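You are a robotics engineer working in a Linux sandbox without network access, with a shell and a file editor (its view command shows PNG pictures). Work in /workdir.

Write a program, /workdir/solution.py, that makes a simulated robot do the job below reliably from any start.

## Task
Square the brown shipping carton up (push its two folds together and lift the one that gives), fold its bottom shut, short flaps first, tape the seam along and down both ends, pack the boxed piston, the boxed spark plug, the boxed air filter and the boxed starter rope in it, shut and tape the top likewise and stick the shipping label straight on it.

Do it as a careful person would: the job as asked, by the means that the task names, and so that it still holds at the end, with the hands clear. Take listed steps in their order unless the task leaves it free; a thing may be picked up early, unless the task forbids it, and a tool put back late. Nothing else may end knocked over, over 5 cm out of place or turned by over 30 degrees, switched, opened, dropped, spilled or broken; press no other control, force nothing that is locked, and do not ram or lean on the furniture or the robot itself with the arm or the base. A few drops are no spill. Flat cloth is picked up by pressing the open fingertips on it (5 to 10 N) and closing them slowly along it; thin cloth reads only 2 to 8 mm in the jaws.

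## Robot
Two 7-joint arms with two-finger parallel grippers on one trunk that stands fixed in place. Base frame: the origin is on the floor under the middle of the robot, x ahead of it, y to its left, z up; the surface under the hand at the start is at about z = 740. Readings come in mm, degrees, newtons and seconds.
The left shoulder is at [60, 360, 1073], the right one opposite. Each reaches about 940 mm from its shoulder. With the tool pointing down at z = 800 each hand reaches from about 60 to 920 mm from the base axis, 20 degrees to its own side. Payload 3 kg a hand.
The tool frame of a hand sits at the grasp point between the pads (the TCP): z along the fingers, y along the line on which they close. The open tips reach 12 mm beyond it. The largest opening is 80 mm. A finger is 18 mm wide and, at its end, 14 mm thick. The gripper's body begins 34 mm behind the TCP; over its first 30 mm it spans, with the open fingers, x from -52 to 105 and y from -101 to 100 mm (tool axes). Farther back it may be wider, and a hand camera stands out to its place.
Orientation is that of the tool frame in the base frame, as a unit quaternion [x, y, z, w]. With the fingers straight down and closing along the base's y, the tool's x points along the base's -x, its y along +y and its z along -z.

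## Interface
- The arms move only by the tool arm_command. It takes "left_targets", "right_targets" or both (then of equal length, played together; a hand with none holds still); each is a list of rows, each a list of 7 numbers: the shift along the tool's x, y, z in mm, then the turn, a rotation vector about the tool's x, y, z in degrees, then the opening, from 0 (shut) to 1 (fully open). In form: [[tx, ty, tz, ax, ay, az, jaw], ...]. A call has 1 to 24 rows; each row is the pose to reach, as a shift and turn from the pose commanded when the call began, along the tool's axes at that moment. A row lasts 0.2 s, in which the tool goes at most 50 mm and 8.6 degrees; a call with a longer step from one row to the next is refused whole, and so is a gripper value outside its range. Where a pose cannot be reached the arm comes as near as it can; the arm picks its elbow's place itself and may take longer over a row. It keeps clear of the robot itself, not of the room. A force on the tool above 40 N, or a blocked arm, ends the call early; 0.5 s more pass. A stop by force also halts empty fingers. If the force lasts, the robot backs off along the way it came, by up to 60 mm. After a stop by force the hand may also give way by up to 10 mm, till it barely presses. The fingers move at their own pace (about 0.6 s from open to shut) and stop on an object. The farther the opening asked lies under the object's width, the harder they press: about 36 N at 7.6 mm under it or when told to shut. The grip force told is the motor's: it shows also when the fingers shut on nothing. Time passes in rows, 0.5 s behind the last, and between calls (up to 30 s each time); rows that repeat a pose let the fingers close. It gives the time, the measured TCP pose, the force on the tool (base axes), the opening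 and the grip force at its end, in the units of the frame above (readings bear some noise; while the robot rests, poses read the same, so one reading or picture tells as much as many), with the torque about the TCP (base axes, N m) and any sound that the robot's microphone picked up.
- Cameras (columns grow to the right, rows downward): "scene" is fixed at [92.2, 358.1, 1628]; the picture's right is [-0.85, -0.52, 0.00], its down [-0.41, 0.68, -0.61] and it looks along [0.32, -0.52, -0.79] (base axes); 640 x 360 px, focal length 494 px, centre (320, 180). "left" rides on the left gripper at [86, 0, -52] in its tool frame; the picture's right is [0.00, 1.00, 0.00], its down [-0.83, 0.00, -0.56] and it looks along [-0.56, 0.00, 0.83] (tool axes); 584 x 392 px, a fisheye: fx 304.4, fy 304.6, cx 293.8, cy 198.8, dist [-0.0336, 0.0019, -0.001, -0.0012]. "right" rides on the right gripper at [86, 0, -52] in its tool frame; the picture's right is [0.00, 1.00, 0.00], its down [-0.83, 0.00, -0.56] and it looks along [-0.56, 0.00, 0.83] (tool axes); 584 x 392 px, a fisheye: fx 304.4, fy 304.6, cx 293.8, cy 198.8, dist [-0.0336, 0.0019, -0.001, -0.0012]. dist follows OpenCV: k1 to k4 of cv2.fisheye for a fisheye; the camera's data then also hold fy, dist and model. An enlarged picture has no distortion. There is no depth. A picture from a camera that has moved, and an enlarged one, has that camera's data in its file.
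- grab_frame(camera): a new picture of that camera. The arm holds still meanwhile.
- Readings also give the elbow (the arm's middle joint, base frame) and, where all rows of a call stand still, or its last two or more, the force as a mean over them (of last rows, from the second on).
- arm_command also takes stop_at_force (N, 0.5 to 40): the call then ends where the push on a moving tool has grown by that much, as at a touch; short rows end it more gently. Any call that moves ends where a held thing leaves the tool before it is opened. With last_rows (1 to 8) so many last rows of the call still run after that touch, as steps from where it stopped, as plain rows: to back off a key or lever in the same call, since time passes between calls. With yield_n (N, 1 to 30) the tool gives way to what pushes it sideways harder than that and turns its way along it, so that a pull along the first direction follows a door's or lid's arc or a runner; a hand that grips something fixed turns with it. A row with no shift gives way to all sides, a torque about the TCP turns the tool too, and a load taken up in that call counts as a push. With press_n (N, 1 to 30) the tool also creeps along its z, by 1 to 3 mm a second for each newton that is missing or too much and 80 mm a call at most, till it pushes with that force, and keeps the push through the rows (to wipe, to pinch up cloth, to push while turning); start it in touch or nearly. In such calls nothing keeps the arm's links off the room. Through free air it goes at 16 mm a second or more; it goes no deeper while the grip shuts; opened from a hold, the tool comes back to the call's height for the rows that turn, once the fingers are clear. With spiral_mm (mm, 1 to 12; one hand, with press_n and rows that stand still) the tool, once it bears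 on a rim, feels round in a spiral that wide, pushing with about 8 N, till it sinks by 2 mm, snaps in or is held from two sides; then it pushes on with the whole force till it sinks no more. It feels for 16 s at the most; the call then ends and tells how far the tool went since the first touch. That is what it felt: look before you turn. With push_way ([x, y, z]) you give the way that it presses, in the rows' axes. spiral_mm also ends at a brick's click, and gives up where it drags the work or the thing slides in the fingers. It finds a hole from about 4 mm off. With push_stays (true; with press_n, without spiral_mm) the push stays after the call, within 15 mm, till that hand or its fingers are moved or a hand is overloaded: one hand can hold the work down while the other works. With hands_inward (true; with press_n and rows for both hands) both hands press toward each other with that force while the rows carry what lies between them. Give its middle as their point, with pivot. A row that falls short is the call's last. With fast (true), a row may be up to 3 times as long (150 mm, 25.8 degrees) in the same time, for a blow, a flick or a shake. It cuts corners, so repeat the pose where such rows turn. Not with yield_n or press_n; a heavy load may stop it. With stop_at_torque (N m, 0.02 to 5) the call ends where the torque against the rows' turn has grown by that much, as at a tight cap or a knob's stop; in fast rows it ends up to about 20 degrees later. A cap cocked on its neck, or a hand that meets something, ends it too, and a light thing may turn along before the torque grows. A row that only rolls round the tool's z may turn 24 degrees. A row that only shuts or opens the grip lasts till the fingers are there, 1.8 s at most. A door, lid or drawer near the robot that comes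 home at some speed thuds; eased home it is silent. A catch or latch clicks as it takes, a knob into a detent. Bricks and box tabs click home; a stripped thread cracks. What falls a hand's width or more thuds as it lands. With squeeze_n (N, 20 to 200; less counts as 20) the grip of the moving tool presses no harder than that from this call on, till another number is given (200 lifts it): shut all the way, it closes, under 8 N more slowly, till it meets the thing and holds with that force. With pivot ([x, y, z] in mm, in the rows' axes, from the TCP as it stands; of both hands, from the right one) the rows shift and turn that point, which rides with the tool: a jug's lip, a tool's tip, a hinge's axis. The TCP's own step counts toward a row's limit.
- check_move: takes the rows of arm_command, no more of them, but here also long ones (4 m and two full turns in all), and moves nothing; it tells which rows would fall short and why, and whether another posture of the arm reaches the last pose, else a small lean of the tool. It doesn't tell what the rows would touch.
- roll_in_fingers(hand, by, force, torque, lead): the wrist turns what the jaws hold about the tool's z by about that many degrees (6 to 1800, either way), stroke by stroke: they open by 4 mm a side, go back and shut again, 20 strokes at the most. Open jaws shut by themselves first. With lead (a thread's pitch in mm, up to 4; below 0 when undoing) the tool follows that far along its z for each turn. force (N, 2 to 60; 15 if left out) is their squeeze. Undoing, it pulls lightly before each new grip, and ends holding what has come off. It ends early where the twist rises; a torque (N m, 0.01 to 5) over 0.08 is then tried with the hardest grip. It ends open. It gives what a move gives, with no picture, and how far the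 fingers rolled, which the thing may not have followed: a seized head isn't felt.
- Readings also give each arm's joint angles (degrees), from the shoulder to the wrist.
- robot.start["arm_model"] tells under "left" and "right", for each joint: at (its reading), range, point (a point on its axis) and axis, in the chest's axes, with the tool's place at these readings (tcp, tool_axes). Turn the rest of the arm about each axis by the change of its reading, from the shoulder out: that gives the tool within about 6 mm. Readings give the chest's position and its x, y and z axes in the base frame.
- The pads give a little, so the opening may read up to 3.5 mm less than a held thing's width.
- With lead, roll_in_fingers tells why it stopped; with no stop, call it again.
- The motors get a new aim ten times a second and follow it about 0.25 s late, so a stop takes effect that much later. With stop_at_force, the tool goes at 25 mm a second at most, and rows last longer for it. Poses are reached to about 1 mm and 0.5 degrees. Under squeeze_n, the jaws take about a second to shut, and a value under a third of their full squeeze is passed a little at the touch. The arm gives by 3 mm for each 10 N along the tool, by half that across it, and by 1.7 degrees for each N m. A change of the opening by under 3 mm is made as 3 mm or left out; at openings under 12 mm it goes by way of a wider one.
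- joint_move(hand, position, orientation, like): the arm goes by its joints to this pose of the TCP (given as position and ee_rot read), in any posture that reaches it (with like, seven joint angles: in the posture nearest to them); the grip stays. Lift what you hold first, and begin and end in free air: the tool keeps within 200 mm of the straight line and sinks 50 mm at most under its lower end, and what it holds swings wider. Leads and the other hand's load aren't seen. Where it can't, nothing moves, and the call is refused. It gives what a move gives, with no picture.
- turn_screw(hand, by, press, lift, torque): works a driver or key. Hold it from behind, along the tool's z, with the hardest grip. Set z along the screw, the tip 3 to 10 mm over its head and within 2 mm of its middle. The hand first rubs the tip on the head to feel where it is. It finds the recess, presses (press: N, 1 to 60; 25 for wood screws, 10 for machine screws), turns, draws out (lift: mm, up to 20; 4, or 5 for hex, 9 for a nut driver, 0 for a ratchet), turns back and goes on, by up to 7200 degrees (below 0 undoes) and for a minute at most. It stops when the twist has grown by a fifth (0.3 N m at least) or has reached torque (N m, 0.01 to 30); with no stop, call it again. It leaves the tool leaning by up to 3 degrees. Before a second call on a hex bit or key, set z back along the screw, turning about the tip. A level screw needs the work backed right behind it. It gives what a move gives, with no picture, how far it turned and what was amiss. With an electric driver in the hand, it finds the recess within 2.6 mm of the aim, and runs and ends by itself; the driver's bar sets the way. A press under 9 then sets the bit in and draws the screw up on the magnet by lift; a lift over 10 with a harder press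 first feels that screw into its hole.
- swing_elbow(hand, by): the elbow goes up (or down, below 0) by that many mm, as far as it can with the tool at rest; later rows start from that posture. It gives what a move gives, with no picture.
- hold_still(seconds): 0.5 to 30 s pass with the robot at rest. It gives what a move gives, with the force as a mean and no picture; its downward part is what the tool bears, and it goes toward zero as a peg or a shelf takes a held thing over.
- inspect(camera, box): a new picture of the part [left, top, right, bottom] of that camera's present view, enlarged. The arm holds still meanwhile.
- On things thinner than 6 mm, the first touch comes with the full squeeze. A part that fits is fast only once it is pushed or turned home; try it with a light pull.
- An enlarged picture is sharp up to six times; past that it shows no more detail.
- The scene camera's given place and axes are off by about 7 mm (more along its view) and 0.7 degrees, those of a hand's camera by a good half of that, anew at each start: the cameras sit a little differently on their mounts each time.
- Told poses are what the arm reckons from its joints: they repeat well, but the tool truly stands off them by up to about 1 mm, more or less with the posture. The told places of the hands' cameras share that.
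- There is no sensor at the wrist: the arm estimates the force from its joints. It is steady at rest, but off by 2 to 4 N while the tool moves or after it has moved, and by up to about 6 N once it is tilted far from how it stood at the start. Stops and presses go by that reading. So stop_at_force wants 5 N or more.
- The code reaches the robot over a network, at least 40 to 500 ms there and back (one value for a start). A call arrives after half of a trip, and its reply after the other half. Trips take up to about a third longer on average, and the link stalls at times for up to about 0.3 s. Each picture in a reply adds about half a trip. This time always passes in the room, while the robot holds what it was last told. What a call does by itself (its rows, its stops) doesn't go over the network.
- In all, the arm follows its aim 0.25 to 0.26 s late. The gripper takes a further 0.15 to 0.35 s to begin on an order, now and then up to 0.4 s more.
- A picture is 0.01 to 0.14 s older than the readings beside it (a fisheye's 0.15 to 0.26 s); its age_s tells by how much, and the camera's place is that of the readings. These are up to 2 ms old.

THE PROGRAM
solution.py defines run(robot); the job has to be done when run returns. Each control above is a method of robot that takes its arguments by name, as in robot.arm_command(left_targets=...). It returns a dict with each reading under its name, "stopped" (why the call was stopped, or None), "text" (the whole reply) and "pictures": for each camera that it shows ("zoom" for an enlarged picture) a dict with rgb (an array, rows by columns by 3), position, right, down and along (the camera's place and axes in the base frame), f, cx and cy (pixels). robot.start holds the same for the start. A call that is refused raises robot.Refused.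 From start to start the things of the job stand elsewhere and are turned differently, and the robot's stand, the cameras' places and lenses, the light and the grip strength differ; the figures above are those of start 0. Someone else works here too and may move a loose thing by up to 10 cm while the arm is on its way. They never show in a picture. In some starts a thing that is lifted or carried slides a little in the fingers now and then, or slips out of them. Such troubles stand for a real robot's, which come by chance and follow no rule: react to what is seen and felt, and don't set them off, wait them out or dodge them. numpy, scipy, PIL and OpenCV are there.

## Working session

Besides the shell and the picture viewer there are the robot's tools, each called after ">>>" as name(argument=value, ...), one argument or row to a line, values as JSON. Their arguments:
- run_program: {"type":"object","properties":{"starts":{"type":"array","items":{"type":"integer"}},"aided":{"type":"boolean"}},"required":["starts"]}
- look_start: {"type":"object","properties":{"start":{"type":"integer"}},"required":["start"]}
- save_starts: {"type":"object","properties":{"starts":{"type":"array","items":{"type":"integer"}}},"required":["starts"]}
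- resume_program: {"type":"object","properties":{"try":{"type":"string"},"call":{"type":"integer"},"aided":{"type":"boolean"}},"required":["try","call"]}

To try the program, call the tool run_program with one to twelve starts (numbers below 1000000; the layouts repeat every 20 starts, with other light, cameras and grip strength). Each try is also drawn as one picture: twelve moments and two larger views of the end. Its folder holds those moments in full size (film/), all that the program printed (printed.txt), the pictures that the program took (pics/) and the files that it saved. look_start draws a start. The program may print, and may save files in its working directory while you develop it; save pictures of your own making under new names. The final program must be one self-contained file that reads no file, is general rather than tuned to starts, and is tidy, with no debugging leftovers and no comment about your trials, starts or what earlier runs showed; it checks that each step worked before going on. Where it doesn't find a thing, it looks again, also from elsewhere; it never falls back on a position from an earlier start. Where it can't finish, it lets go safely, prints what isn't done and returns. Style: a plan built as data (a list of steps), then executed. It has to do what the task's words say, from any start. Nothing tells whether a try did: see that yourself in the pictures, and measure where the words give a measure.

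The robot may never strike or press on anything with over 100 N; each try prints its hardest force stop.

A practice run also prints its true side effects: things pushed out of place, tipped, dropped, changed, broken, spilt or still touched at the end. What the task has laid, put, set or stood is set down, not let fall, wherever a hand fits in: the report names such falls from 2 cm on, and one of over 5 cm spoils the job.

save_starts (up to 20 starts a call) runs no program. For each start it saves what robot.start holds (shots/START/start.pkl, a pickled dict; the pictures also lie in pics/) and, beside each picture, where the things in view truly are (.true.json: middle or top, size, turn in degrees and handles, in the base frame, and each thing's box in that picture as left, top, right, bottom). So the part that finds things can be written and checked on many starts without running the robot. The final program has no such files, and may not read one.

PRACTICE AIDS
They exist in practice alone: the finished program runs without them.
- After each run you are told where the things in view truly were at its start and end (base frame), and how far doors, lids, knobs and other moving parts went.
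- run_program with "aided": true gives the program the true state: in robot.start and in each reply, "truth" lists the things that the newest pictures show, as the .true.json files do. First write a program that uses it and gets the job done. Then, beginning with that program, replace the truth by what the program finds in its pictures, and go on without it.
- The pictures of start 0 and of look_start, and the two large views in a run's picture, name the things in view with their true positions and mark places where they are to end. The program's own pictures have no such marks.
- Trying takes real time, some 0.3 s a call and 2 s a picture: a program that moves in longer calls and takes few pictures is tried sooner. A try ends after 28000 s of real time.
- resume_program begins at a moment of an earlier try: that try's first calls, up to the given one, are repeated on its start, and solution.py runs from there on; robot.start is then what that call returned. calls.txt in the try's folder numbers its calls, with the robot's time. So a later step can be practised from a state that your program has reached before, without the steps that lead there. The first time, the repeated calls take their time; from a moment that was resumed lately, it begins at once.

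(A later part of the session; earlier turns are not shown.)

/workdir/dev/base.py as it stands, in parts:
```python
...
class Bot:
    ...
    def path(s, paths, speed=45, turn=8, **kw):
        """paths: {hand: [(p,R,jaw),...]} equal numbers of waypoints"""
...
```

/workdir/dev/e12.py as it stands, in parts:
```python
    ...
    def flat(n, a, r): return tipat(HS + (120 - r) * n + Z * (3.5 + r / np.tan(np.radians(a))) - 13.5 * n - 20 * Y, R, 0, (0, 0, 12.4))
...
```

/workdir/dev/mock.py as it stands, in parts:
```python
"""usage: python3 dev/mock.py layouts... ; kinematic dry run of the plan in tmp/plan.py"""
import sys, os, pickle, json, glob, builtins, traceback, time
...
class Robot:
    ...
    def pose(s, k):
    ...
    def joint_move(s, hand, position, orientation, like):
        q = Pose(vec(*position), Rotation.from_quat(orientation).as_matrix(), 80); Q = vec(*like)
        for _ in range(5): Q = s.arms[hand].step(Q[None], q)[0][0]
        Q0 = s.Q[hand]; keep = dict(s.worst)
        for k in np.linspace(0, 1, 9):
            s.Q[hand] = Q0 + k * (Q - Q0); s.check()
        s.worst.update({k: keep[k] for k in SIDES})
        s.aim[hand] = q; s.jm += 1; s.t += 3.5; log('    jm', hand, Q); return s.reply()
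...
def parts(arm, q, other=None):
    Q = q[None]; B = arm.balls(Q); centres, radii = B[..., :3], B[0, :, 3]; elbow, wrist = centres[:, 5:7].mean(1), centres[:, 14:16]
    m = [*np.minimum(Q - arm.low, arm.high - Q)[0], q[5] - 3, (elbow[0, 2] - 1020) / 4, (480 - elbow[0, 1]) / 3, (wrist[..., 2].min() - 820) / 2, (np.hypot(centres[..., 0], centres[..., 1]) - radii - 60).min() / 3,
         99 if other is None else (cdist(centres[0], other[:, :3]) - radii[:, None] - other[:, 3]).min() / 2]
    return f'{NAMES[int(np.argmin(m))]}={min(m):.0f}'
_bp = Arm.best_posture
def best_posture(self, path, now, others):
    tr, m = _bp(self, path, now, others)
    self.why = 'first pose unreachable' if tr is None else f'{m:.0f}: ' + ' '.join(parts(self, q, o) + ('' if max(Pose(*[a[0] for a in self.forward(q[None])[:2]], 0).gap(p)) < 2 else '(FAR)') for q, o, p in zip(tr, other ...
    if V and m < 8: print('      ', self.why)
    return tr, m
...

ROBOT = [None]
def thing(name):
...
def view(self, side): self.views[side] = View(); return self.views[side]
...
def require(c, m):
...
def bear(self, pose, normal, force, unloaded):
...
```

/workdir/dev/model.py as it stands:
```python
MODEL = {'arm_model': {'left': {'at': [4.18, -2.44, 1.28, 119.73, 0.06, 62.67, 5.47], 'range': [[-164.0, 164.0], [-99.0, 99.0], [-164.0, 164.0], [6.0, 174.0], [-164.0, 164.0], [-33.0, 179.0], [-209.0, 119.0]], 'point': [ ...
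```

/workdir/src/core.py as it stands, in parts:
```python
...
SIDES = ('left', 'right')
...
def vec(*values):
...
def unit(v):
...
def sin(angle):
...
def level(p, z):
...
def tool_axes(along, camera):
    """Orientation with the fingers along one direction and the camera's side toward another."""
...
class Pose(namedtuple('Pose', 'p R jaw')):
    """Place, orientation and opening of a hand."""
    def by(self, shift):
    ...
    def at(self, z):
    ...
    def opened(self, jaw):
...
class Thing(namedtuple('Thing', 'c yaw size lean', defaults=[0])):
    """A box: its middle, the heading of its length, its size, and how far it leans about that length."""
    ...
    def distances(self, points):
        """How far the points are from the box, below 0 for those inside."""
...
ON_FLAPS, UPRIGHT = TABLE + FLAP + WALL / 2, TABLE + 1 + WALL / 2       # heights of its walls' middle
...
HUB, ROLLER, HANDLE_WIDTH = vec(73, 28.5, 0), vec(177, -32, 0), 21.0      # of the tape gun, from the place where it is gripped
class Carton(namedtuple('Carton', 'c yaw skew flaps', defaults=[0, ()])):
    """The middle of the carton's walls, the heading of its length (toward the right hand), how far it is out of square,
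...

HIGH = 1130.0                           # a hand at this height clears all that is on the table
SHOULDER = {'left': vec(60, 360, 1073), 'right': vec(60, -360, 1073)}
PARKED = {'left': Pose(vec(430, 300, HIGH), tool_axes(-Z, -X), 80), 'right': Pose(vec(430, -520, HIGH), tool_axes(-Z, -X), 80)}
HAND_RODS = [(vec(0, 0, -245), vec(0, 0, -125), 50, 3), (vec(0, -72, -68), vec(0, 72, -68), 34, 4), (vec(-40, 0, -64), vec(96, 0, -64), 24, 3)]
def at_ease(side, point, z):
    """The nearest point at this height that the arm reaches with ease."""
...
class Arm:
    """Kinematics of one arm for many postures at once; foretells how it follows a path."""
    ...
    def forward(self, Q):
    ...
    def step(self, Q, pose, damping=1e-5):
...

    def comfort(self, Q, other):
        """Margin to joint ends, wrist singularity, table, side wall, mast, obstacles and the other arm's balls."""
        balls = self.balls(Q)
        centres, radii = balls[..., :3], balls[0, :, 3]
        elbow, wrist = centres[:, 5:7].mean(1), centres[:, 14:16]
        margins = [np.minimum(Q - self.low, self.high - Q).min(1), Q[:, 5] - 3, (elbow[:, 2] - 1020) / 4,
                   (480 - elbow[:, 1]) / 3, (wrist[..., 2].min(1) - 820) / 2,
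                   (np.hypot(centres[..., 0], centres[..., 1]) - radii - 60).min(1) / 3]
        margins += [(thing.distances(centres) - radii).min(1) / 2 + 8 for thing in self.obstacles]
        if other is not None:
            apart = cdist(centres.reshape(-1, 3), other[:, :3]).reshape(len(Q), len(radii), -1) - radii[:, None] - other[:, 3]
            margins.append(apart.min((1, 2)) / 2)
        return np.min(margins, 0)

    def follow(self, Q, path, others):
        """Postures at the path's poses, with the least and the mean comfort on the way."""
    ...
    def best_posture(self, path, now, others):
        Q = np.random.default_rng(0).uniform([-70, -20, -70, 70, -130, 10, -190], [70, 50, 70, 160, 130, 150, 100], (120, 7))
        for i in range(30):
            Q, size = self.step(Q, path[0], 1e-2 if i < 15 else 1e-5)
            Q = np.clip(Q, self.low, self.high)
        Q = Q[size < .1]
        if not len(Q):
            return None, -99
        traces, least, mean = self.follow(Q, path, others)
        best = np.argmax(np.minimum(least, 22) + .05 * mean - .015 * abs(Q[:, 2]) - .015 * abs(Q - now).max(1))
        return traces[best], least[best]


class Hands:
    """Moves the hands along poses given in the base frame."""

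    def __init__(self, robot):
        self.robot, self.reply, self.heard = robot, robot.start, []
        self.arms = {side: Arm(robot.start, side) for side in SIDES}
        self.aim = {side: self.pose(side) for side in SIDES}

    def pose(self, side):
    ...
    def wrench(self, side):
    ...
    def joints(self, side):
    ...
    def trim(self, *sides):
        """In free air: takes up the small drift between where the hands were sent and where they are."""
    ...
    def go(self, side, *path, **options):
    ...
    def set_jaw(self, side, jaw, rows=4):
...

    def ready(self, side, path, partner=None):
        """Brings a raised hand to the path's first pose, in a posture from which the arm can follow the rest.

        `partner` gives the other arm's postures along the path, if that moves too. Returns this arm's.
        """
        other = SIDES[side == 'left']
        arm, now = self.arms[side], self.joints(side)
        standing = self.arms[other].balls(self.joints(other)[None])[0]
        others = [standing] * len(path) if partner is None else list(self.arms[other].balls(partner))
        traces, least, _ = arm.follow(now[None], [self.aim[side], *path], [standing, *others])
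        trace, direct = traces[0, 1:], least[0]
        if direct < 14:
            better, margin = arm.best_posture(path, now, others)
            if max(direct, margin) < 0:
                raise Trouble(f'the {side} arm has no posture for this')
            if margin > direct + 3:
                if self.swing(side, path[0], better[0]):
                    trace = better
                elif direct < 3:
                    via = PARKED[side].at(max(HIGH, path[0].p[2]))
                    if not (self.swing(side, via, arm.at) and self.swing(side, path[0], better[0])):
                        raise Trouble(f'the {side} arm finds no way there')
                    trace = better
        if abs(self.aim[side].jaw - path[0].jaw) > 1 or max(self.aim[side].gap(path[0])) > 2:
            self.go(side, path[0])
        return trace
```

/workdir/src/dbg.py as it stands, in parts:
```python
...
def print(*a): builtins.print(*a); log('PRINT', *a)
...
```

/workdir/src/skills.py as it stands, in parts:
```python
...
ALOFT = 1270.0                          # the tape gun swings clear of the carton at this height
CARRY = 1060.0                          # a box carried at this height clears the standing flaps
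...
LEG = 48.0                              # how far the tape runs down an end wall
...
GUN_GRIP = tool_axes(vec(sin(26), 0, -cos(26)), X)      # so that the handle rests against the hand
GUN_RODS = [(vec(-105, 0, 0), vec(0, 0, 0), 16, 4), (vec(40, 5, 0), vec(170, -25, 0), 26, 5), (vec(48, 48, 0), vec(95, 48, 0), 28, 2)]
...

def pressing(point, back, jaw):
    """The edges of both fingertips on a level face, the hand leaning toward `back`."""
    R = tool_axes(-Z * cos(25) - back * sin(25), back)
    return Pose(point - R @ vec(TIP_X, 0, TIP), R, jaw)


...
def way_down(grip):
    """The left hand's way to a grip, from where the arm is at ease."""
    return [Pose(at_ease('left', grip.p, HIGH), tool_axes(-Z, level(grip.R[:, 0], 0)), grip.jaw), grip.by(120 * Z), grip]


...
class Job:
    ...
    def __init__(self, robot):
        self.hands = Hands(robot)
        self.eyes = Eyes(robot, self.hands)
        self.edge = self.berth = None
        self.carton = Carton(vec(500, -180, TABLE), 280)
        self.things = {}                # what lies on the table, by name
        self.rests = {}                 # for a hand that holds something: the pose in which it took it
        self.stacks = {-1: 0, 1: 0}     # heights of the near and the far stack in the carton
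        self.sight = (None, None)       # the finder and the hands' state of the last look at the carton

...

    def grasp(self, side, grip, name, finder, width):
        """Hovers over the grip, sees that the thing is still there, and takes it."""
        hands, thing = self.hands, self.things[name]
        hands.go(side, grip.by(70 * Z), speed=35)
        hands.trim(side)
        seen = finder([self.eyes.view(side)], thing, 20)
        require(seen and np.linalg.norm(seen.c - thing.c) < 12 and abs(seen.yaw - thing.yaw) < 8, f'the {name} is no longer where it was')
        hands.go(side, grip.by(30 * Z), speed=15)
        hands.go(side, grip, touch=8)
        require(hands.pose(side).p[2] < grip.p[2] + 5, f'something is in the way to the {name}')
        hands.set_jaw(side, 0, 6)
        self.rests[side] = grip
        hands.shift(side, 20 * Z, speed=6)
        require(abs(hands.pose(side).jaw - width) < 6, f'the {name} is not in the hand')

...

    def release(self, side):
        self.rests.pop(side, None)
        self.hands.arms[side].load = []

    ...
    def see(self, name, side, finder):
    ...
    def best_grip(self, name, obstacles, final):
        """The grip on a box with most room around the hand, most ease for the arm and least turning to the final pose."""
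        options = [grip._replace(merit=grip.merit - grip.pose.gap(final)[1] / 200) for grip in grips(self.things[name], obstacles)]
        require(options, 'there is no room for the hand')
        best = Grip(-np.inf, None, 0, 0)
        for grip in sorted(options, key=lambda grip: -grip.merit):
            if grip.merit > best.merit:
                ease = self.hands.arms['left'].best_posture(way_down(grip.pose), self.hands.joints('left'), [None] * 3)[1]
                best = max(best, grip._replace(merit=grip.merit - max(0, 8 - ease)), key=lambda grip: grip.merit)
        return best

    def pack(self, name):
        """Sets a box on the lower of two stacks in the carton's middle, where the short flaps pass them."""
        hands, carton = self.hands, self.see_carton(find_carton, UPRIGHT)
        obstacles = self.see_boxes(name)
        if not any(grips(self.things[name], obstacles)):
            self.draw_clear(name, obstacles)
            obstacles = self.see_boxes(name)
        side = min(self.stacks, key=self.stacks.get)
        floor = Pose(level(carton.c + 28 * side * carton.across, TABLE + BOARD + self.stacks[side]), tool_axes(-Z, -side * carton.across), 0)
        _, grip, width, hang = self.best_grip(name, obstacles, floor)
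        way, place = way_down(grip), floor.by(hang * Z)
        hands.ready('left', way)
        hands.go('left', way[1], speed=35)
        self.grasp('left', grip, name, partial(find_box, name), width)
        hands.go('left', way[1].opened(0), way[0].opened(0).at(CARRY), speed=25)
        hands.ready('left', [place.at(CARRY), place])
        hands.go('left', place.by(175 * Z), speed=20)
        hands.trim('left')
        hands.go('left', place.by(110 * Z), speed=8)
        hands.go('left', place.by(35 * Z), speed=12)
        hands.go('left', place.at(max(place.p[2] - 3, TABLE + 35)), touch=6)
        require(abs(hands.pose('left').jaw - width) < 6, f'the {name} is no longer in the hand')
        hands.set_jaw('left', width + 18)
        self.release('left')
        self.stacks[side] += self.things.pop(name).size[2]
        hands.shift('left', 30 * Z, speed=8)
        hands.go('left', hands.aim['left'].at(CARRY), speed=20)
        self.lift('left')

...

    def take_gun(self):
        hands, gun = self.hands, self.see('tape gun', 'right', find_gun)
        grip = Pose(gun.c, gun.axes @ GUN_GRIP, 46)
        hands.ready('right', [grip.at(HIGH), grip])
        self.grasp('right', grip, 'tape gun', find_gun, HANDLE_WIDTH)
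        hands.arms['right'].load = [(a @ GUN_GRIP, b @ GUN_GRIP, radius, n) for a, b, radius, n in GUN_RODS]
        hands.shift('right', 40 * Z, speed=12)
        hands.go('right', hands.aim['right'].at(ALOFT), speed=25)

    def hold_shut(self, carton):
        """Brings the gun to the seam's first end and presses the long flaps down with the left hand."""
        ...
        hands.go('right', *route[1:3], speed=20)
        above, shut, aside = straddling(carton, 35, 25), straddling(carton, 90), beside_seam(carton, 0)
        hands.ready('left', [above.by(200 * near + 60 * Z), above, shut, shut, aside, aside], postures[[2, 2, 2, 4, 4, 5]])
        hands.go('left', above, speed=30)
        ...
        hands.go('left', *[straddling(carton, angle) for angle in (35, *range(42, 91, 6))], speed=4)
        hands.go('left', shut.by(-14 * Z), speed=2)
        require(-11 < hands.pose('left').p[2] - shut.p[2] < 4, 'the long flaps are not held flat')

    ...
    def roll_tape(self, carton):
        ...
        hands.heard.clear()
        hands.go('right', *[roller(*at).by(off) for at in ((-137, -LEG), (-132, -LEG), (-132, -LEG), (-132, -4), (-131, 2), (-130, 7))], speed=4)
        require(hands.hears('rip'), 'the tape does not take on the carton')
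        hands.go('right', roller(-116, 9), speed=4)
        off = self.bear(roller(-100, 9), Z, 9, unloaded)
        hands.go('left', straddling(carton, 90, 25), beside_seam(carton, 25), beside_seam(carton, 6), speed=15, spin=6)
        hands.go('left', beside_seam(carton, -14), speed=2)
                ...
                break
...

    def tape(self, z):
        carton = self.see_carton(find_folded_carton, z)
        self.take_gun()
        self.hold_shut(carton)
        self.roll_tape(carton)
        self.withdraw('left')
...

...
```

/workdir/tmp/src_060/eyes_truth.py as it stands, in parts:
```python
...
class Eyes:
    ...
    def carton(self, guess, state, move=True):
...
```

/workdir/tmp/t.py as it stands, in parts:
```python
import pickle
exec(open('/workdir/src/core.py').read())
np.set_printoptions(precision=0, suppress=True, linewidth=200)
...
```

```bash
cd /workdir && python3 - <<'EOF'
def rep(a,b,cnt=1):
    global s
    assert s.count(a)>=1, a
    s=s.replace(a,b,cnt)
p='src/core.py'; s=open(p).read()
rep('''HIGH = 1130.0                           # a hand at this height clears all that is on the table
''','''HIGH = 1130.0                           # a hand at this height clears all that is on the table
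LEFT_BOUND = 520.0                      # the room's wall may stand this near
''')
i=s.index("    def comfort(self, Q, other):"); j=s.index("        if other is not None:")
s=s[:i]+'''    def room(self, balls):
        """Margin to the room's wall and the obstacles."""
        centres, radii = balls[..., :3], balls[..., 3]
        return np.min([LEFT_BOUND - centres[..., 1] - radii] + [thing.distances(centres) - radii + 16 for thing in self.obstacles], (0, 2)) / 2

    def comfort(self, Q, other):
        """Margin to joint ends, a tight elbow, wrist singularity, table, mast, room and the other arm's balls."""
        balls = self.balls(Q)
        centres, radii = balls[..., :3], balls[0, :, 3]
        elbow, wrist = centres[:, 5:7].mean(1), centres[:, 14:16]
        margins = [np.minimum(Q - self.low, self.high - Q).min(1), 2 * (163 - Q[:, 3]), Q[:, 5] - 3, (elbow[:, 2] - 1020) / 4,
                   (wrist[..., 2].min(1) - 820) / 2, (np.hypot(centres[..., 0], centres[..., 1]) - radii - 60).min(1) / 3, self.room(balls)]
'''+s[j:]
rep('''        traces, least, mean = self.follow(Q, path, others)
''','''        traces, least, mean = self.follow(Q, path, others)
        least = np.min([least] + [self.room(self.balls(now + k * (Q - now))) for k in (.2, .4, .6, .8)], 0)
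''')
open(p,'w').write(s)

p='src/skills.py'; s=open(p).read()
rep('''def pressing(point''','''def gun_way(gun):
    """The right hand's way down to the gun, kept off the shoulder."""
    grip = Pose(gun.c, gun.axes @ GUN_GRIP, 46)
    reach = level(grip.p - SHOULDER['right'], 0)
    out = unit(reach) * max(0, 440 - np.linalg.norm(reach))
    return [grip.by(out).at(ALOFT), grip.by(out + 130 * Z), grip.by(out / 3 + 70 * Z), grip.by(35 * Z), grip]


def gun_route(carton):
    """The poses through which the gun passes when it tapes."""
    roller, near = partial(rolling, carton), -carton.across
    return [roller(-115, 0).by(160 * near).at(ALOFT), roller(-175, 50).by(110 * near), roller(-160, -60), roller(-130, 18), roller(-100, 12),
            roller(0, 12, 10), roller(112, 12, 10), roller(112, 12, 63), roller(135, -66, 63), roller(140, -66, 34), roller(200, 60, 25)]


def pressing(point''')
rep('''    return [Pose(at_ease('left', grip.p, HIGH), tool_axes(-Z, level(grip.R[:, 0], 0)), grip.jaw), grip.by(120 * Z), grip]
''','''    top = Pose(at_ease('left', grip.p, HIGH), tool_axes(-Z, level(grip.R[:, 0], 0)), grip.jaw)
    return [top, grip.by(120 * Z), grip.by(70 * Z), grip.by(35 * Z), grip]


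def shut(poses):
    return [pose.opened(0) for pose in poses]
''')
rep('''        self.rests = {}                 # for a hand that holds something: the pose in which it took it''',
    '''        self.rests = {}                 # for a hand that holds something: its way down to where that belongs''')
i=s.index("    def grasp(self"); j=s.index("    def release(self")
s=s[:i]+'''    def grasp(self, side, way, name, finder, width):
        """Goes down the way, sees from above the grip that the thing is still there, takes it and goes up again."""
        hands, thing, (*descent, close, grip) = self.hands, self.things[name], way
        hands.go(side, *descent, speed=35)
        hands.trim(side)
        seen = finder([self.eyes.view(side)], thing, 20)
        require(seen and np.linalg.norm(seen.c - thing.c) < 12 and abs(seen.yaw - thing.yaw) < 8, f'the {name} is no longer where it was')
        hands.go(side, close, speed=15)
        hands.go(side, grip, touch=8)
        require(hands.pose(side).p[2] < grip.p[2] + 5, f'something is in the way to the {name}')
        hands.set_jaw(side, 0, 6)
        self.rests[side] = way
        hands.go(side, close.opened(0), speed=7)
        require(abs(hands.pose(side).jaw - width) < 6, f'the {name} is not in the hand')
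        hands.go(side, *shut(descent[::-1]), speed=25)

    def put_back(self, side):
        """Sets what the hand holds down where it belongs."""
        hands, way = self.hands, self.rests[side]
        hands.go(side, hands.aim[side].at(way[0].p[2]), speed=25)
        hands.ready(side, shut(way))
        hands.go(side, *shut(way[1:-1]), speed=25)
        hands.go(side, way[-1].opened(0).by(-3 * Z), touch=6)
        hands.set_jaw(side, way[-1].jaw)
        self.release(side)
        hands.go(side, way[-2], speed=12, loose=True)
        hands.go(side, *way[-3:0:-1], way[0].at(HIGH), speed=35)

'''+s[j:]
rep('''self.hands.joints('left'), [None] * 3)[1]''','''self.hands.joints('left'), [None] * 5)[1]''')
rep('''        hands.go('left', way[1], speed=35)
        self.grasp('left', grip, name, partial(find_box, name), width)
        hands.go('left', way[1].opened(0), way[0].opened(0).at(CARRY), speed=25)
        hands.ready('left', [place.at(CARRY), place])
''','''        self.grasp('left', way, name, partial(find_box, name), width)
        hands.ready('left', [place.at(CARRY), place])
''')
i=s.index("    def take_gun(self"); j=s.index("        above, shut, aside =")
s=s[:i]+'''    def take_gun(self, route):
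        """Takes the gun in a posture from which the arm can go on along the route."""
        hands, way = self.hands, gun_way(self.see('tape gun', 'right', find_gun))
        hands.ready('right', [*way, *way[::-1], *route])
        self.grasp('right', way, 'tape gun', find_gun, HANDLE_WIDTH)
        hands.arms['right'].load = [(a @ GUN_GRIP, b @ GUN_GRIP, radius, n) for a, b, radius, n in GUN_RODS]

    def hold_shut(self, carton, route):
        """Brings the gun to the seam's first end and presses the long flaps down with the left hand."""
        hands, near = self.hands, -carton.across
        postures = hands.ready('right', route)
        hands.go('right', *route[1:3], speed=20)
'''+s[j:]
rep("above, shut, aside =","above, flat, aside =")
rep("above, shut, shut, aside","above, flat, flat, aside")
rep("shut.by(-14 * Z)","flat.by(-14 * Z)")
rep("- shut.p[2] <","- flat.p[2] <")
rep('''        self.take_gun()
        self.hold_shut(carton)
''','''        route = gun_route(carton)
        self.take_gun(route)
        self.hold_shut(carton, route)
''')
rep('''((-137, -LEG), (-132, -LEG), (-132, -LEG), (-132, -4), (-131, 2), (-130, 7))], speed=4)''','''((-137, -LEG), (-132, -LEG), (-132, -LEG), (-132, 12), (-130, 19))], speed=4)''')
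rep('''        hands.go('right', roller(-116, 9), speed=4)
        off = self.bear(roller(-100, 9), Z, 9, unloaded)
''','''        hands.go('right', roller(-114, 19), speed=4)
        off = self.bear(roller(-110, 13), Z, 9, hands.wrench('right')) + 4 * Z
        hands.go('right', roller(-100, 9).by(off), speed=4)
        require(hands.pose('right').jaw < HANDLE_WIDTH + 3, 'the roller is caught')
''')
open(p,'w').write(s)

p='dev/mock.py'; s=open(p).read()
rep("(480 - elbow[0, 1]) / 3,","arm.room(B)[0],")
rep("m = [*np.minimum(Q - arm.low, arm.high - Q)[0],","m = [*np.minimum(np.minimum(Q - arm.low, arm.high - Q)[0], [99, 99, 99, 2 * (163 - q[3]), 99, 99, 99]),")
rep("        s.worst.update({k: keep[k] for k in SIDES})","        s.worst.update({k: keep[k] for k in SIDES}); s.worst[hand] = min(s.worst[hand], min(s.hands.arms[hand].room(s.hands.arms[hand].balls((Q0 + k * (Q - Q0))[None]))[0] for k in np.linspace(0, 1, 9)))\n        if s.hands.arms[hand].load: LOADED.append(int(abs(Q - Q0).max()))")
rep("ROBOT = [None]","ROBOT = [None]; LOADED = []")
open(p,'w').write(s)
EOF
sed -n '/^def dry/,$p' dev/mock.py | cut -c1-420 | tail -16; V=1 python3 dev/mock.py 2 2>&1 | cut -c1-240
```

```text
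    robot.boxes = B = {k: thing('boxed ' + k) for k in BOXES}; B['label'] = lab.part(*PARTS['label'][0]); B['feeder'] = lab.part(*PARTS['label'][1])
    B['gunA'] = g.part(vec(-52, 0, 0), vec(130, 22, 28)); B.update({f'gunB{k}': g.part(HUB, vec(106, 28, 52))._replace(yaw=30 * k) for k in range(6)}); B['gunC'] = g.part(vec(177, -32, 0), vec(24, 24, 52))
    for step in PLAN[int(os.environ.get('A', 0)):int(os.environ.get('B', 99))]:
        robot.reset(); bad = ''; name = robot.step = step.name; c0 = job.carton
        try: step.action(job); (check_square if 'square' in name else step.check)(job)
        except Trouble as e: bad = ' !!' + str(e) + ' @' + ','.join(f.name for f in traceback.extract_tb(e.__traceback__)[2:]) + ('\n      ' + job.hands.arms[str(e).split()[1]].why if 'posture' in str(e) else '')
        if 'square' in name and not bad: out.append(f'{c0.c[:2]}{c0.yaw:.0f}>{(job.carton.c - 45 * job.carton.along - c0.c)[:2]}{job.carton.yaw:.0f}')
        if 'upright' in name and not bad: out.append(f'berth{job.berth.c[:2]}')
        if 'pack' in name: B.pop(name[9:]); out += ['DRAG ' + name[9:]] * len(DRAGS); DRAGS.clear()
        short = ''.join(w[:3] for w in name.split() if w not in ('the', 'flap', 'fold', 'carton'))
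        w = robot.worst; msg = f"{short}[l{w['left']:.0f} r{w['right']:.0f} a{w['apart']:.0f} f{w['leaf']:.0f} {w['obj'][1]}{w['obj'][0]:.0f} j{robot.jm}]{bad}"
        if V or bad or min(w['left'], w['right']) < 2.5 or w['apart'] < 2 or w['leaf'] < 5 or w['obj'][0] < 6: out.append(msg)
        log(msg)
        if bad: break
    print(n, f'e{robot.edge:.0f} t{robot.t:.0f} c{robot.calls} cpu{time.process_time() - t0:.0f}', *([] if V else out), flush=True)
for n in map(int, sys.argv[1:]): dry(n)
    jm left [ 24.   3.   1. 120. -24.  84. -37.]
    jm left [  2. -33.   6. 142.   4.  71.   6.]
finthi[l10 r36 a279 f162 l:label194 j2]
    jm right [-107.   58.  130.  138.  -41.   88.  -57.]
    jm left [ 81.  -9. -40. 117.  -6.  69. -44.]
    jm left [  2. -33.   6. 142.   4.  71.   6.]
squup[l9 r17 a46 f67 r:gunB39 j3]
    jm right [ -48.  -29.   29.  135.   14.   71. -115.]
stabotup[l15 r14 a251 f119 l:feeder33 j1]
    jm right [-114.   54.  134.  140.  -35.   85.   60.]
firshobot[l15 r13 a298 f220 r:gunB4132 j1]
    jm right [ 29.  -6.   2. 117.   0.  69.  51.]
secshobot[l15 r32 a207 f190 r:feeder162 j1]
firlonbot[l15 r14 a264 f254 r:gunB4235 j0]
seclonbot[l15 r24 a298 f206 r:gunB3230 j0]
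       -4: q2=20 q2=2 elbz=-1 elbz=-2 elbz=-4 elbz=-4 elbz=-1 elbz=-1 elbz=2 q2=19 q1=40 q1=11 q1=4 q1=10 q1=15 q1=45 q7=50 q7=6 q7=4 q7=24 q7=30 q0=[  64.  -79.  -44.  125.  -60.   94. -160.]
tapbot[l15 r59 a338 f283 l:label314 j0] !!the right arm has no posture for this @take_gun,ready
      -4: q2=20 q2=2 elbz=-1 elbz=-2 elbz=-4 elbz=-4 elbz=-1 elbz=-1 elbz=2 q2=19 q1=40 q1=11 q1=4 q1=10 q1=15 q1=45 q7=50 q7=6 q7=4 q7=24 q7=30 q0=[  64.  -79.  -44.  125.  -60.   94. -160.]
2 e230 t265 c107 cpu18
```

```bash
cd /workdir && cat > tmp/k2.py <<'EOF'
import os; os.chdir('/workdir')
for f in ('core', 'view', 'find', 'skills'): exec(open(f'src/{f}.py').read())
exec(open('dev/model.py').read())
np.set_printoptions(precision=0, suppress=True, linewidth=200)
arm = Arm(MODEL, 'right')
def cands(path, n=600):
    Q = np.random.default_rng(0).uniform(arm.low, arm.high, (n, 7))
    for i in range(40):
        Q, size = arm.step(Q, path[0], 1e-2 if i < 20 else 1e-5); Q = np.clip(Q, arm.low, arm.high)
    Q = Q[size < .1]
    tr, least, mean = arm.follow(Q, path, [None]*len(path))
    out = []
    for i in np.argsort(-least):
        if least[i] > 0 and all(abs(Q[i]-Q[j]).max() > 25 for j in out): out.append(i)
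    for i in out[:5]: print('   ', Q[i], round(least[i]), '->', tr[i,-1])
for gun, c in (((407,-524), (441,-193,251)), ((457,-524),(467,-197,248)), ((507,-424),(470,-200,244)), ((557,-524),(508,-187,243)), ((607,-474),(525,-177,239))):
    way = gun_way(Thing(vec(*gun,769), 2, None))
    print(gun); print('  way'); cands([*way, *way[::-1]])
    for z in (ON_FLAPS, UPRIGHT):
        route = gun_route(Carton(vec(*c[:2], z), c[2]))
        print('  route', z); cands(route); print('  all'); cands([*way, *way[::-1], *route])
EOF
python3 tmp/k2.py
```

```text
(407, -524)
  way
    [  43.  -60.  -44.  127.  -41.   75. -173.] 16 -> [  41.  -58.  -44.  128.  -39.   73. -175.]
    [-138.   59.  136.  128.  -40.   74. -174.] 16 -> [-141.   57.  137.  128.  -37.   72. -176.]
    [-109.  -61.   42.  124.   63.   98.  109.] 6 -> [-108.  -60.   42.  125.   62.   97.  110.]
    [  70.   62. -138.  124.   63.   98.  109.] 6 -> [  71.   61. -138.  125.   63.   97.  109.]
  route 876.0
    [ -51.   36.  103.  105.   27.  100. -100.] 27 -> [-105.   50.  102.  116.    3.  127. -149.]
    [132. -45. -75. 106.  20.  97. -94.] 9 -> [  78.  -62.  -76.  117.    1.  127. -138.]
  all
  route 792.0
    [-49.  42. 104. 105.  23.  98. -96.] 23 -> [-103.   52.   95.  123.   -4.  119. -154.]
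    [134. -51. -73. 106.  16.  95. -90.] 9 -> [  79.  -65.  -83.  123.   -8.  120. -143.]
    [ 125.  -26.  -80.  104.   35.  105. -107.] 1 -> [  76.  -16.  -93.  123.    7.  120. -184.]
  all
(457, -524)
  way
    [  55.  -68.  -45.  127.  -51.   83. -164.] 18 -> [  54.  -67.  -45.  127.  -49.   81. -165.]
    [-127.   66.  135.  127.  -49.   81. -165.] 18 -> [-129.   65.  135.  127.  -47.   79. -166.]
    [  63.   71. -138.  124.   70.  108.  108.] 8 -> [  63.   71. -138.  124.   71.  108.  108.]
    [-116.  -70.   42.  124.   70.  107.  108.] 8 -> [-116.  -70.   42.  124.   70.  107.  108.]
  route 876.0
    [-47.  37.  97. 100.  26. 100. -99.] 28 -> [-104.   48.  100.  115.    5.  125. -149.]
    [135. -47. -79. 101.  18.  97. -92.] 7 -> [  80.  -63.  -77.  115.    1.  125. -135.]
    [ 133.  -19.  -93.   98.   39.  109. -110.] 1 -> [  74.    7.  -98.  112.   16.  135. -198.]
  all
  route 792.0
    [-46.  42.  99. 100.  22.  98. -96.] 23 -> [-102.   51.   93.  121.   -3.  117. -153.]
    [137. -53. -76. 101.  14.  95. -88.] 7 -> [  80.  -66.  -84.  121.   -8.  119. -140.]
    [ 132.  -27.  -88.   99.   34.  105. -106.] 0 -> [  79.  -21.  -95.  121.    7.  119. -178.]
  all
(507, -424)
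  way
    [  66.  -62.  -45.  126.  -52.   80. -151.] 20 -> [  64.  -60.  -44.  127.  -50.   78. -152.]
    [-114.   62.  135.  126.  -52.   80. -151.] 20 -> [-116.   60.  136.  127.  -50.   78. -153.]
  route 876.0
    [-47.  37.  96.  99.  26.  98. -98.] 28 -> [-110.   49.  103.  119.    6.  122. -146.]
    [135. -49. -79. 100.  17.  94. -90.] 9 -> [  76.  -66.  -74.  119.    1.  121. -131.]
    [ 133.  -24.  -92.   98.   37.  104. -106.] 3 -> [  60.  -23.  -75.  118.   13.  127. -170.]
  all
    [-106.   68.  135.  126.  -58.   87. -147.] 16 -> [-113.   40.  103.  119.    9.  123. -154.]
    [  74.  -69.  -45.  126.  -59.   87. -147.] 5 -> [  68.  -42.  -77.  119.    8.  123. -153.]
  route 792.0
    [-46.  42.  99. 100.  22.  96. -94.] 24 -> [-107.   52.   96.  126.   -2.  115. -151.]
    [136. -52. -77. 100.  13.  93. -87.] 9 -> [  75.  -67.  -82.  125.   -7.  116. -138.]
    [ 132.  -27.  -89.   98.   34.  102. -104.] 2 -> [  69.  -18.  -88.  125.   10.  117. -178.]
  all
    [-105.   69.  135.  126.  -59.   88. -147.] 14 -> [-109.   35.   94.  125.    4.  115. -164.]
    [  74.  -69.  -45.  126.  -59.   87. -147.] 3 -> [  71.  -33.  -86.  125.    5.  115. -166.]
(557, -524)
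  way
    [  65.  -55.  -55.  116.  -50.   75. -166.] 30 -> [  63.  -54.  -55.  116.  -48.   74. -167.]
    [-115.   56.  125.  116.  -50.   75. -165.] 30 -> [-116.   54.  125.  116.  -48.   74. -166.]
    [-121.  -68.   51.  113.   76.  103.  116.] 3 -> [-121.  -68.   51.  113.   76.  103.  116.]
    [  61.   66. -129.  113.   75.  101.  117.] 2 -> [  61.   65. -129.  113.   74.  101.  117.]
  route 876.0
    [-36.  40.  88.  89.  23.  99. -96.] 29 -> [-102.   47.   99.  115.    8.  120. -146.]
    [145. -56. -81.  90.   9.  96. -85.] 1 -> [  84.  -73.  -75.  115.   -2.  119. -124.]
  all
    [-110.   61.  125.  115.  -56.   80. -162.] 16 -> [-106.   29.   96.  114.   14.  123. -161.]
  route 792.0
    [-36.  44.  90.  90.  20.  98. -94.] 24 -> [-100.   50.   92.  121.    0.  113. -150.]
    [145. -56. -81.  90.   9.  96. -85.] 1 -> [  82.  -71.  -83.  121.   -8.  114. -134.]
  all
    [-107.   65.  126.  115.  -59.   83. -161.] 14 -> [-100.   37.   89.  121.    6.  113. -161.]
(607, -474)
  way
    [-103.   52.  120.  110.  -52.   75. -160.] 31 -> [-105.   50.  120.  111.  -51.   73. -161.]
    [  77.  -52.  -60.  110.  -52.   75. -160.] 31 -> [  75.  -50.  -60.  111.  -51.   73. -161.]
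  route 876.0
    [-31.  43.  84.  84.  22.  98. -93.] 30 -> [-105.   48.  101.  118.   10.  115. -143.]
  all
    [-102.   54.  120.  110.  -54.   76. -159.] 26 -> [-106.   43.  101.  118.   12.  116. -147.]
  route 792.0
    [-31.  44.  86.  84.  20.  97. -92.] 24 -> [-102.   48.   93.  124.    4.  108. -149.]
  all
    [-100.   56.  121.  110.  -57.   78. -158.] 22 -> [-102.   45.   93.  124.    5.  108. -152.]
```

```bash
cd /workdir && grep -c 'REFUSED' runs/0[56]*/log.txt | grep -v ':0'; grep -h '^   jm' runs/061*/log.txt | awk '{print $2, ($0 ~ /\[ *-1[0-9][0-9]/) ? "mirror" : "std"}' | sort | uniq -c; grep -B2 -A3 -h REFUSED runs/058*/log.txt runs/061_start307/log.txt | cut -c1-150 | head -30
```

```text
runs/058_start202/log.txt:2
runs/058_start219/log.txt:2
runs/061_start307/log.txt:2
runs/061_start311/log.txt:2
runs/061_start312/log.txt:2
runs/061_start319/log.txt:1
     58 left std
      5 right mirror
     52 right std
   MOVED red tape gun [ 444. -506.  769.] [445.0, -508.0, 1209.0] 1.0 3
   gun in hand (array([38.7, 16.5, -1.9]), 1.0, 3)
   REFUSED joint_move it found no way there; nothing moved
   jm right [-12. -28. -10. 138.  -5.  70. -19.]
   jm right [-46.  44. 100. 108.  24.  97. -99.]
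  . #158 hold_shut+6 | r z1047 d[-0.2  0.  -0.5] F[ 0.7  2.8 -3.1] w21.8
--
  . #183 withdraw+1 | l z1062 d[0. 0. 0.] F[-0.5 -1.6 -0.7] w47.1 | r z1129 d[-0.9 -0.7 -0.7] F[-1.1 -1.6 -4.6] w21.8
PRINT The left hand is hindered: out of reach.
   REFUSED joint_move it found no way there; nothing moved
   jm right [-12. -29. -10. 138.  -4.  69. -20.]
   jm right [  40.  -77.  -51.  150.  -56.   75. -164.]
  . #187 put_back+4 | l z1063 d[-0.3  0.   0.2] F[-0.7 -0.9 -0.3] w47.1 | r z804 d[-0.2  0.3  0.1] F[-0.1  0.4 -3.7] w22.0
--
  . #175 withdraw+1 | l z1026 d[0. 0. 0.] F[-0.5  1.4  0.7] w47.0 | r z1130 d[ 0.4 -2.5  0.3] F[-1.4 -1.1 -4. ] w21.8
PRINT The left hand is hindered: out of reach.
   REFUSED joint_move it found no way there; nothing moved
   jm right [-23. -28.  -1. 138.   0.  69. -24.]
   REFUSED joint_move it found no way there; nothing moved
PRINT The right hand cannot put down what it holds: the right arm finds no way there.
   > #179 heard: thud, thud, thud, thud
  . #179 ready+23 | l z1026 d[0.  0.  0.3] F[-0.9  1.   1.1] w47.0 | r z1096 d[-0.3 -0.4  0.3] F[-0.9 -1.6 -0.9] w79.6
--
   MOVED red tape gun [ 644. -456.  769.] [644.0, -457.0, 1269.0] 2.0 1
   gun in hand (array([37.1, 17.7, -1.7]), 2.0, 1)
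   REFUSED joint_move it found no way there; nothing moved
   jm right [  6. -29. -21. 116. -10.  91. -13.]
   jm right [-30.  46.  87.  84.  18.  96. -90.]
  . #155 hold_shut+6 | r z1047 d[-0.2 -0.1 -0.7] F[-1.9  0.8 -4.2] w21.9 g38 T[  8. -11.  -4.]
--
```

```bash
cd /workdir && grep -B3 -A3 -h REFUSED runs/061_start319/log.txt | cut -c1-150; python3 - <<'EOF'
def rep(a,b,cnt=1):
    global s
    assert s.count(a)>=1, a
    s=s.replace(a,b,cnt)
p='src/core.py'; s=open(p).read()
i=s.index("    def best_posture(self"); j=s.index("class Hands:")
s=s[:i]+'''    def best_posture(self, path, now, others=None, like=None):
        """The best way to follow the path, as postures at its poses, and the least comfort on it."""
        Q = np.random.default_rng(0).uniform([-70, -20, -70, 70, -130, 10, -190], [70, 50, 70, 160, 130, 150, 100], (120, 7))
        if like is not None:
            Q[::2, :3] += like[:3]
        for i in range(30):
            Q, size = self.step(Q, path[0], 1e-2 if i < 15 else 1e-5)
            Q = np.clip(Q, self.low, self.high)
        Q = Q[size < .1]
        if not len(Q):
            return None, -99
        traces, least, mean = self.follow(Q, path, others or [None] * len(path))
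        least = np.min([least] + [self.room(self.balls(now + k * (Q - now))) for k in (.2, .4, .6, .8)], 0)
        far = abs(Q[:, 2]) + abs(Q - now).max(1) if like is None else 2 * abs(Q - like).sum(1)
        best = np.argmax(np.minimum(least, 22) + .05 * mean - .015 * far)
        return traces[best], least[best]


'''+s[j:]
rep('''    def ready(self, side, path, partner=None):''','''    def ready(self, side, path, partner=None, like=None):''')
rep('''        `partner` gives the other arm's postures along the path, if that moves too. Returns this arm's.
''','''        `partner` gives the other arm's postures along the path, if that moves too; `like` is a posture to keep near.
        Returns this arm's postures along the path.
''')
rep('''        if direct < 14:
            better, margin = arm.best_posture(path, now, others)
''','''        if direct < 14 or like is not None:
            better, margin = arm.best_posture(path, now, others, like)
''')
rep('''            if margin > direct + 3:''','''            if margin > (direct + 3 if like is None else 3):''')
open(p,'w').write(s)
p='src/skills.py'; s=open(p).read()
rep('''self.hands.joints('left'), [None] * 5)[1]''','''self.hands.joints('left'))[1]''')
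rep('''        hands.ready('right', [*way, *way[::-1], *route])
''','''        postures = hands.arms['right'].best_posture(route, hands.joints('right'))[0]
        require(postures is not None, 'the carton is out of reach')
        hands.ready('right', [*way, *way[::-1]], like=postures[0])
''')
open(p,'w').write(s)
p='dev/mock.py'; s=open(p).read()
rep('''def best_posture(self, path, now, others):
    tr, m = _bp(self, path, now, others)''','''def best_posture(self, path, now, others=None, like=None):
    tr, m = _bp(self, path, now, others, like); others = others or [None] * len(path)''')
rep('''        if 'upright' in name''','''        if LOADED: out.append(f'L{LOADED}'); LOADED.clear()
        if 'upright' in name''')
open(p,'w').write(s)
EOF
V=1 python3 dev/mock.py 2 2>&1 | cut -c1-240 | sed -n '/seclonbot/,$p'
```

```text
  . #510 lay_label+11 | l z838 d[2.2 0.5 3.2] F[2.5 0.7 8. ] w0.4 g34 T[ -4.  -8. -12.]
  . #511 lay_label+12 | l z870 d[0.8 0.5 0.8] F[1.7 1.6 1. ] w0.4 g33 T[  1.  -3. -10.]
  . #512 lay_label+13 | l z1035 d[0.3 0.6 0.5] F[-0.3  0.6  0.9] w0.4 g34 T[15. -4. -1.]
   REFUSED joint_move it found no way there; nothing moved
   jm left [ 11. -33.  -1. 142.  -1.  71.  10.]
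   jm left [ 39.  17.   3. 114.  80.  46. -42.]
  . #516 lay_label+20 | l z932 d[ 0.2 -0.1  0.2] F[1.7 0.  1.6] w0.4 g33 T[ 32. -18. -13.]
seclonbot[l15 r24 a298 f206 r:gunB3230 j0]
    jm right [-138.   59.  136.  128.  -40.   74. -174.]
    jm right [-51.  39. 103. 104.  25.  98. -98.]
       4: mast=13 other=23 sing=20 other=16 mast=16 other=4 q0=[ 56.  -5.  16. 130.   8.  30. -12.]
    jm left [ 56.  -5.  16. 130.   8.  30. -12.]
    jm left [-13. -35.  18. 142.  11.  72.  -1.]
    jm right [  43.  -60.  -44.  127.  -41.   75. -173.]
    jm right [ 18.  -6.   0. 102.   9. 111.  19.]
tapbot[l15 r16 a4 f116 l:feeder200 j6]
       -12: q4=33 q4=-10 q4=-2 q4=-1 q4=-6 q4=-6 q4=8 q4=13 q4=4 q4=-4 q4=-12 q4=-6 q4=9 q4=11 q4=11 q4=2 q7=20 q0=[-17. -32.   7. 141.   4.  71. -81.]
turupr[l32 r36 a298 f216 l:feeder215 j0] !!the right arm has no posture for this @transport,approach,ready
      -12: q4=33 q4=-10 q4=-2 q4=-1 q4=-6 q4=-6 q4=8 q4=13 q4=4 q4=-4 q4=-12 q4=-6 q4=9 q4=11 q4=11 q4=2 q7=20 q0=[-17. -32.   7. 141.   4.  71. -81.]
2 e230 t400 c157 cpu23
```

```bash
cd /workdir && cat > tmp/k3.py <<'EOF'
import os; os.chdir('/workdir')
for f in ('core', 'view', 'find', 'skills'): exec(open(f'src/{f}.py').read())
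exec(open('dev/model.py').read())
np.set_printoptions(precision=0, suppress=True, linewidth=200)
arm = Arm(MODEL, 'right')
for name, q in (('safe', (42,-69,-87,160,-91,47,-156)), ('safe', (53,-71,-69,160,-80,57,-142)), ('ok', (32,-74,-70,162,-73,56,-164)), ('edge', (33,-72,-77,164,-81,51,-162)), ('pred bad', (35,-69,-86,164,-89,46,-159)), ('dodged', (26,-32,-74,166,-62,12,-171)), ('blocked', (27,-25,-74,167,-57,5,-175)), ('std', (0,-30,0,169,0,60,20)), ('std', (0,-30,30,169,40,60,20))):
    Q = vec(*q)[None]; p, R, pts, ax = arm.forward(Q); B = arm.balls(Q)[0]
    sh = np.array([pts[0,1] + k * ax[0,1] for k in (-70, 0, 70)]); col = np.array([pts[0,1] - k * Z for k in (100, 200, 300)])
    print(name, q, 'shoulder', (cdist(sh, B[9:, :3]) - B[9:, 3]).min(1), 'column', (cdist(col, B[9:, :3]) - B[9:, 3]).min(1), 'wrist', pts[0,4], np.linalg.norm(pts[0,4]-pts[0,1]).round(), 'elbow', pts[0,3])
EOF
python3 tmp/k3.py
```

```text
safe (42, -69, -87, 160, -91, 47, -156) shoulder [127. 196. 266.] column [215. 266. 336.] wrist [ 270. -562. 1081.] 292.0 elbow [-103. -618. 1190.]
safe (53, -71, -69, 160, -80, 57, -142) shoulder [135. 197. 262.] column [244. 314. 395.] wrist [ 307. -484. 1166.] 292.0 elbow [ -52. -637. 1204.]
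ok (32, -74, -70, 162, -73, 56, -164) shoulder [126. 187. 252.] column [236. 306. 388.] wrist [ 241. -557. 1158.] 281.0 elbow [-150. -583. 1187.]
edge (33, -72, -77, 164, -81, 51, -162) shoulder [109. 174. 241.] column [211. 275. 354.] wrist [ 242. -553. 1121.] 269.0 elbow [-143. -588. 1188.]
pred bad (35, -69, -86, 164, -89, 46, -159) shoulder [106. 173. 242.] column [194. 249. 322.] wrist [ 242. -559. 1079.] 269.0 elbow [-133. -595. 1191.]
dodged (26, -32, -74, 166, -62, 12, -171) shoulder [107. 168. 233.] column [191. 247. 321.] wrist [ 239. -546. 1079.] 258.0 elbow [ -38. -496. 1353.]
blocked (27, -25, -74, 167, -57, 5, -175) shoulder [104. 164. 229.] column [182. 236. 309.] wrist [ 239. -538. 1066.] 252.0 elbow [  -5. -482. 1369.]
std (0, -30, 0, 169, 0, 60, 20) shoulder [176. 165. 167.] column [163. 209. 281.] wrist [ 288. -360. 1152.] 241.0 elbow [ -26. -360. 1388.]
std (0, -30, 30, 169, 40, 60, 20) shoulder [195. 162. 140.] column [186. 208. 264.] wrist [ 260. -242. 1136.] 241.0 elbow [ -36. -319. 1382.]
```

```bash
cd /workdir && python3 - <<'EOF'
def rep(a,b,cnt=1):
    global s
    assert s.count(a)>=1, a
    s=s.replace(a,b,cnt)
p='src/core.py'; s=open(p).read()
rep('''        margins = [np.minimum(Q - self.low, self.high - Q).min(1), 2 * (163 - Q[:, 3]), Q[:, 5] - 3, (elbow[:, 2] - 1020) / 4,
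''','''        folded = self.high[3] - 11 * abs(sin(Q[:, 4]))
        margins = [np.minimum(Q - self.low, self.high - Q).min(1), 1.5 * (folded - Q[:, 3]), Q[:, 5] - 3, (elbow[:, 2] - 1020) / 4,
''')
rep('''arm.best_posture(path, now, others, like)''','''arm.best_posture(path, now, others, now if arm.load else like)''')
open(p,'w').write(s)
p='dev/mock.py'; s=open(p).read()
rep("2 * (163 - q[3])","1.5 * (174 - 11 * abs(sin(q[4])) - q[3])")
open(p,'w').write(s)
EOF
V=1 python3 dev/mock.py 2 2>&1 | cut -c1-240 | sed -n '/seclonbot/,$p'
```

```text
seclonbot[l15 r24 a298 f206 r:gunB3230 j0]
    jm right [-138.   59.  136.  128.  -40.   74. -174.]
    jm right [-51.  37. 102. 104.  26.  99. -99.]
       4: mast=13 other=23 sing=20 other=16 mast=16 other=4 q0=[ 56.  -5.  16. 130.   8.  30. -12.]
    jm left [ 56.  -5.  16. 130.   8.  30. -12.]
    jm left [-13. -35.  18. 142.  11.  72.  -1.]
    jm right [-134.   62.  135.  127.  -43.   77. -171.]
    jm right [ 18.  -6.   0. 102.   9. 111.  19.]
tapbot[l15 r13 a4 f95 l:feeder200 j6]
       -6: q4=36 q4=-5 q4=-2 q4=-1 q4=-5 q4=-5 q4=6 elbz=5 q4=4 q4=1 q4=-6 q4=-2 q4=8 sing=8 q4=9 q4=4 q7=7 q0=[ 59. -57. -50. 138. -40.  87. -41.]
turupr[l32 r36 a298 f216 l:feeder215 j0] !!the right arm has no posture for this @transport,approach,ready
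      -6: q4=36 q4=-5 q4=-2 q4=-1 q4=-5 q4=-5 q4=6 elbz=5 q4=4 q4=1 q4=-6 q4=-2 q4=8 sing=8 q4=9 q4=4 q7=7 q0=[ 59. -57. -50. 138. -40.  87. -41.]
2 e230 t395 c155 cpu22
```

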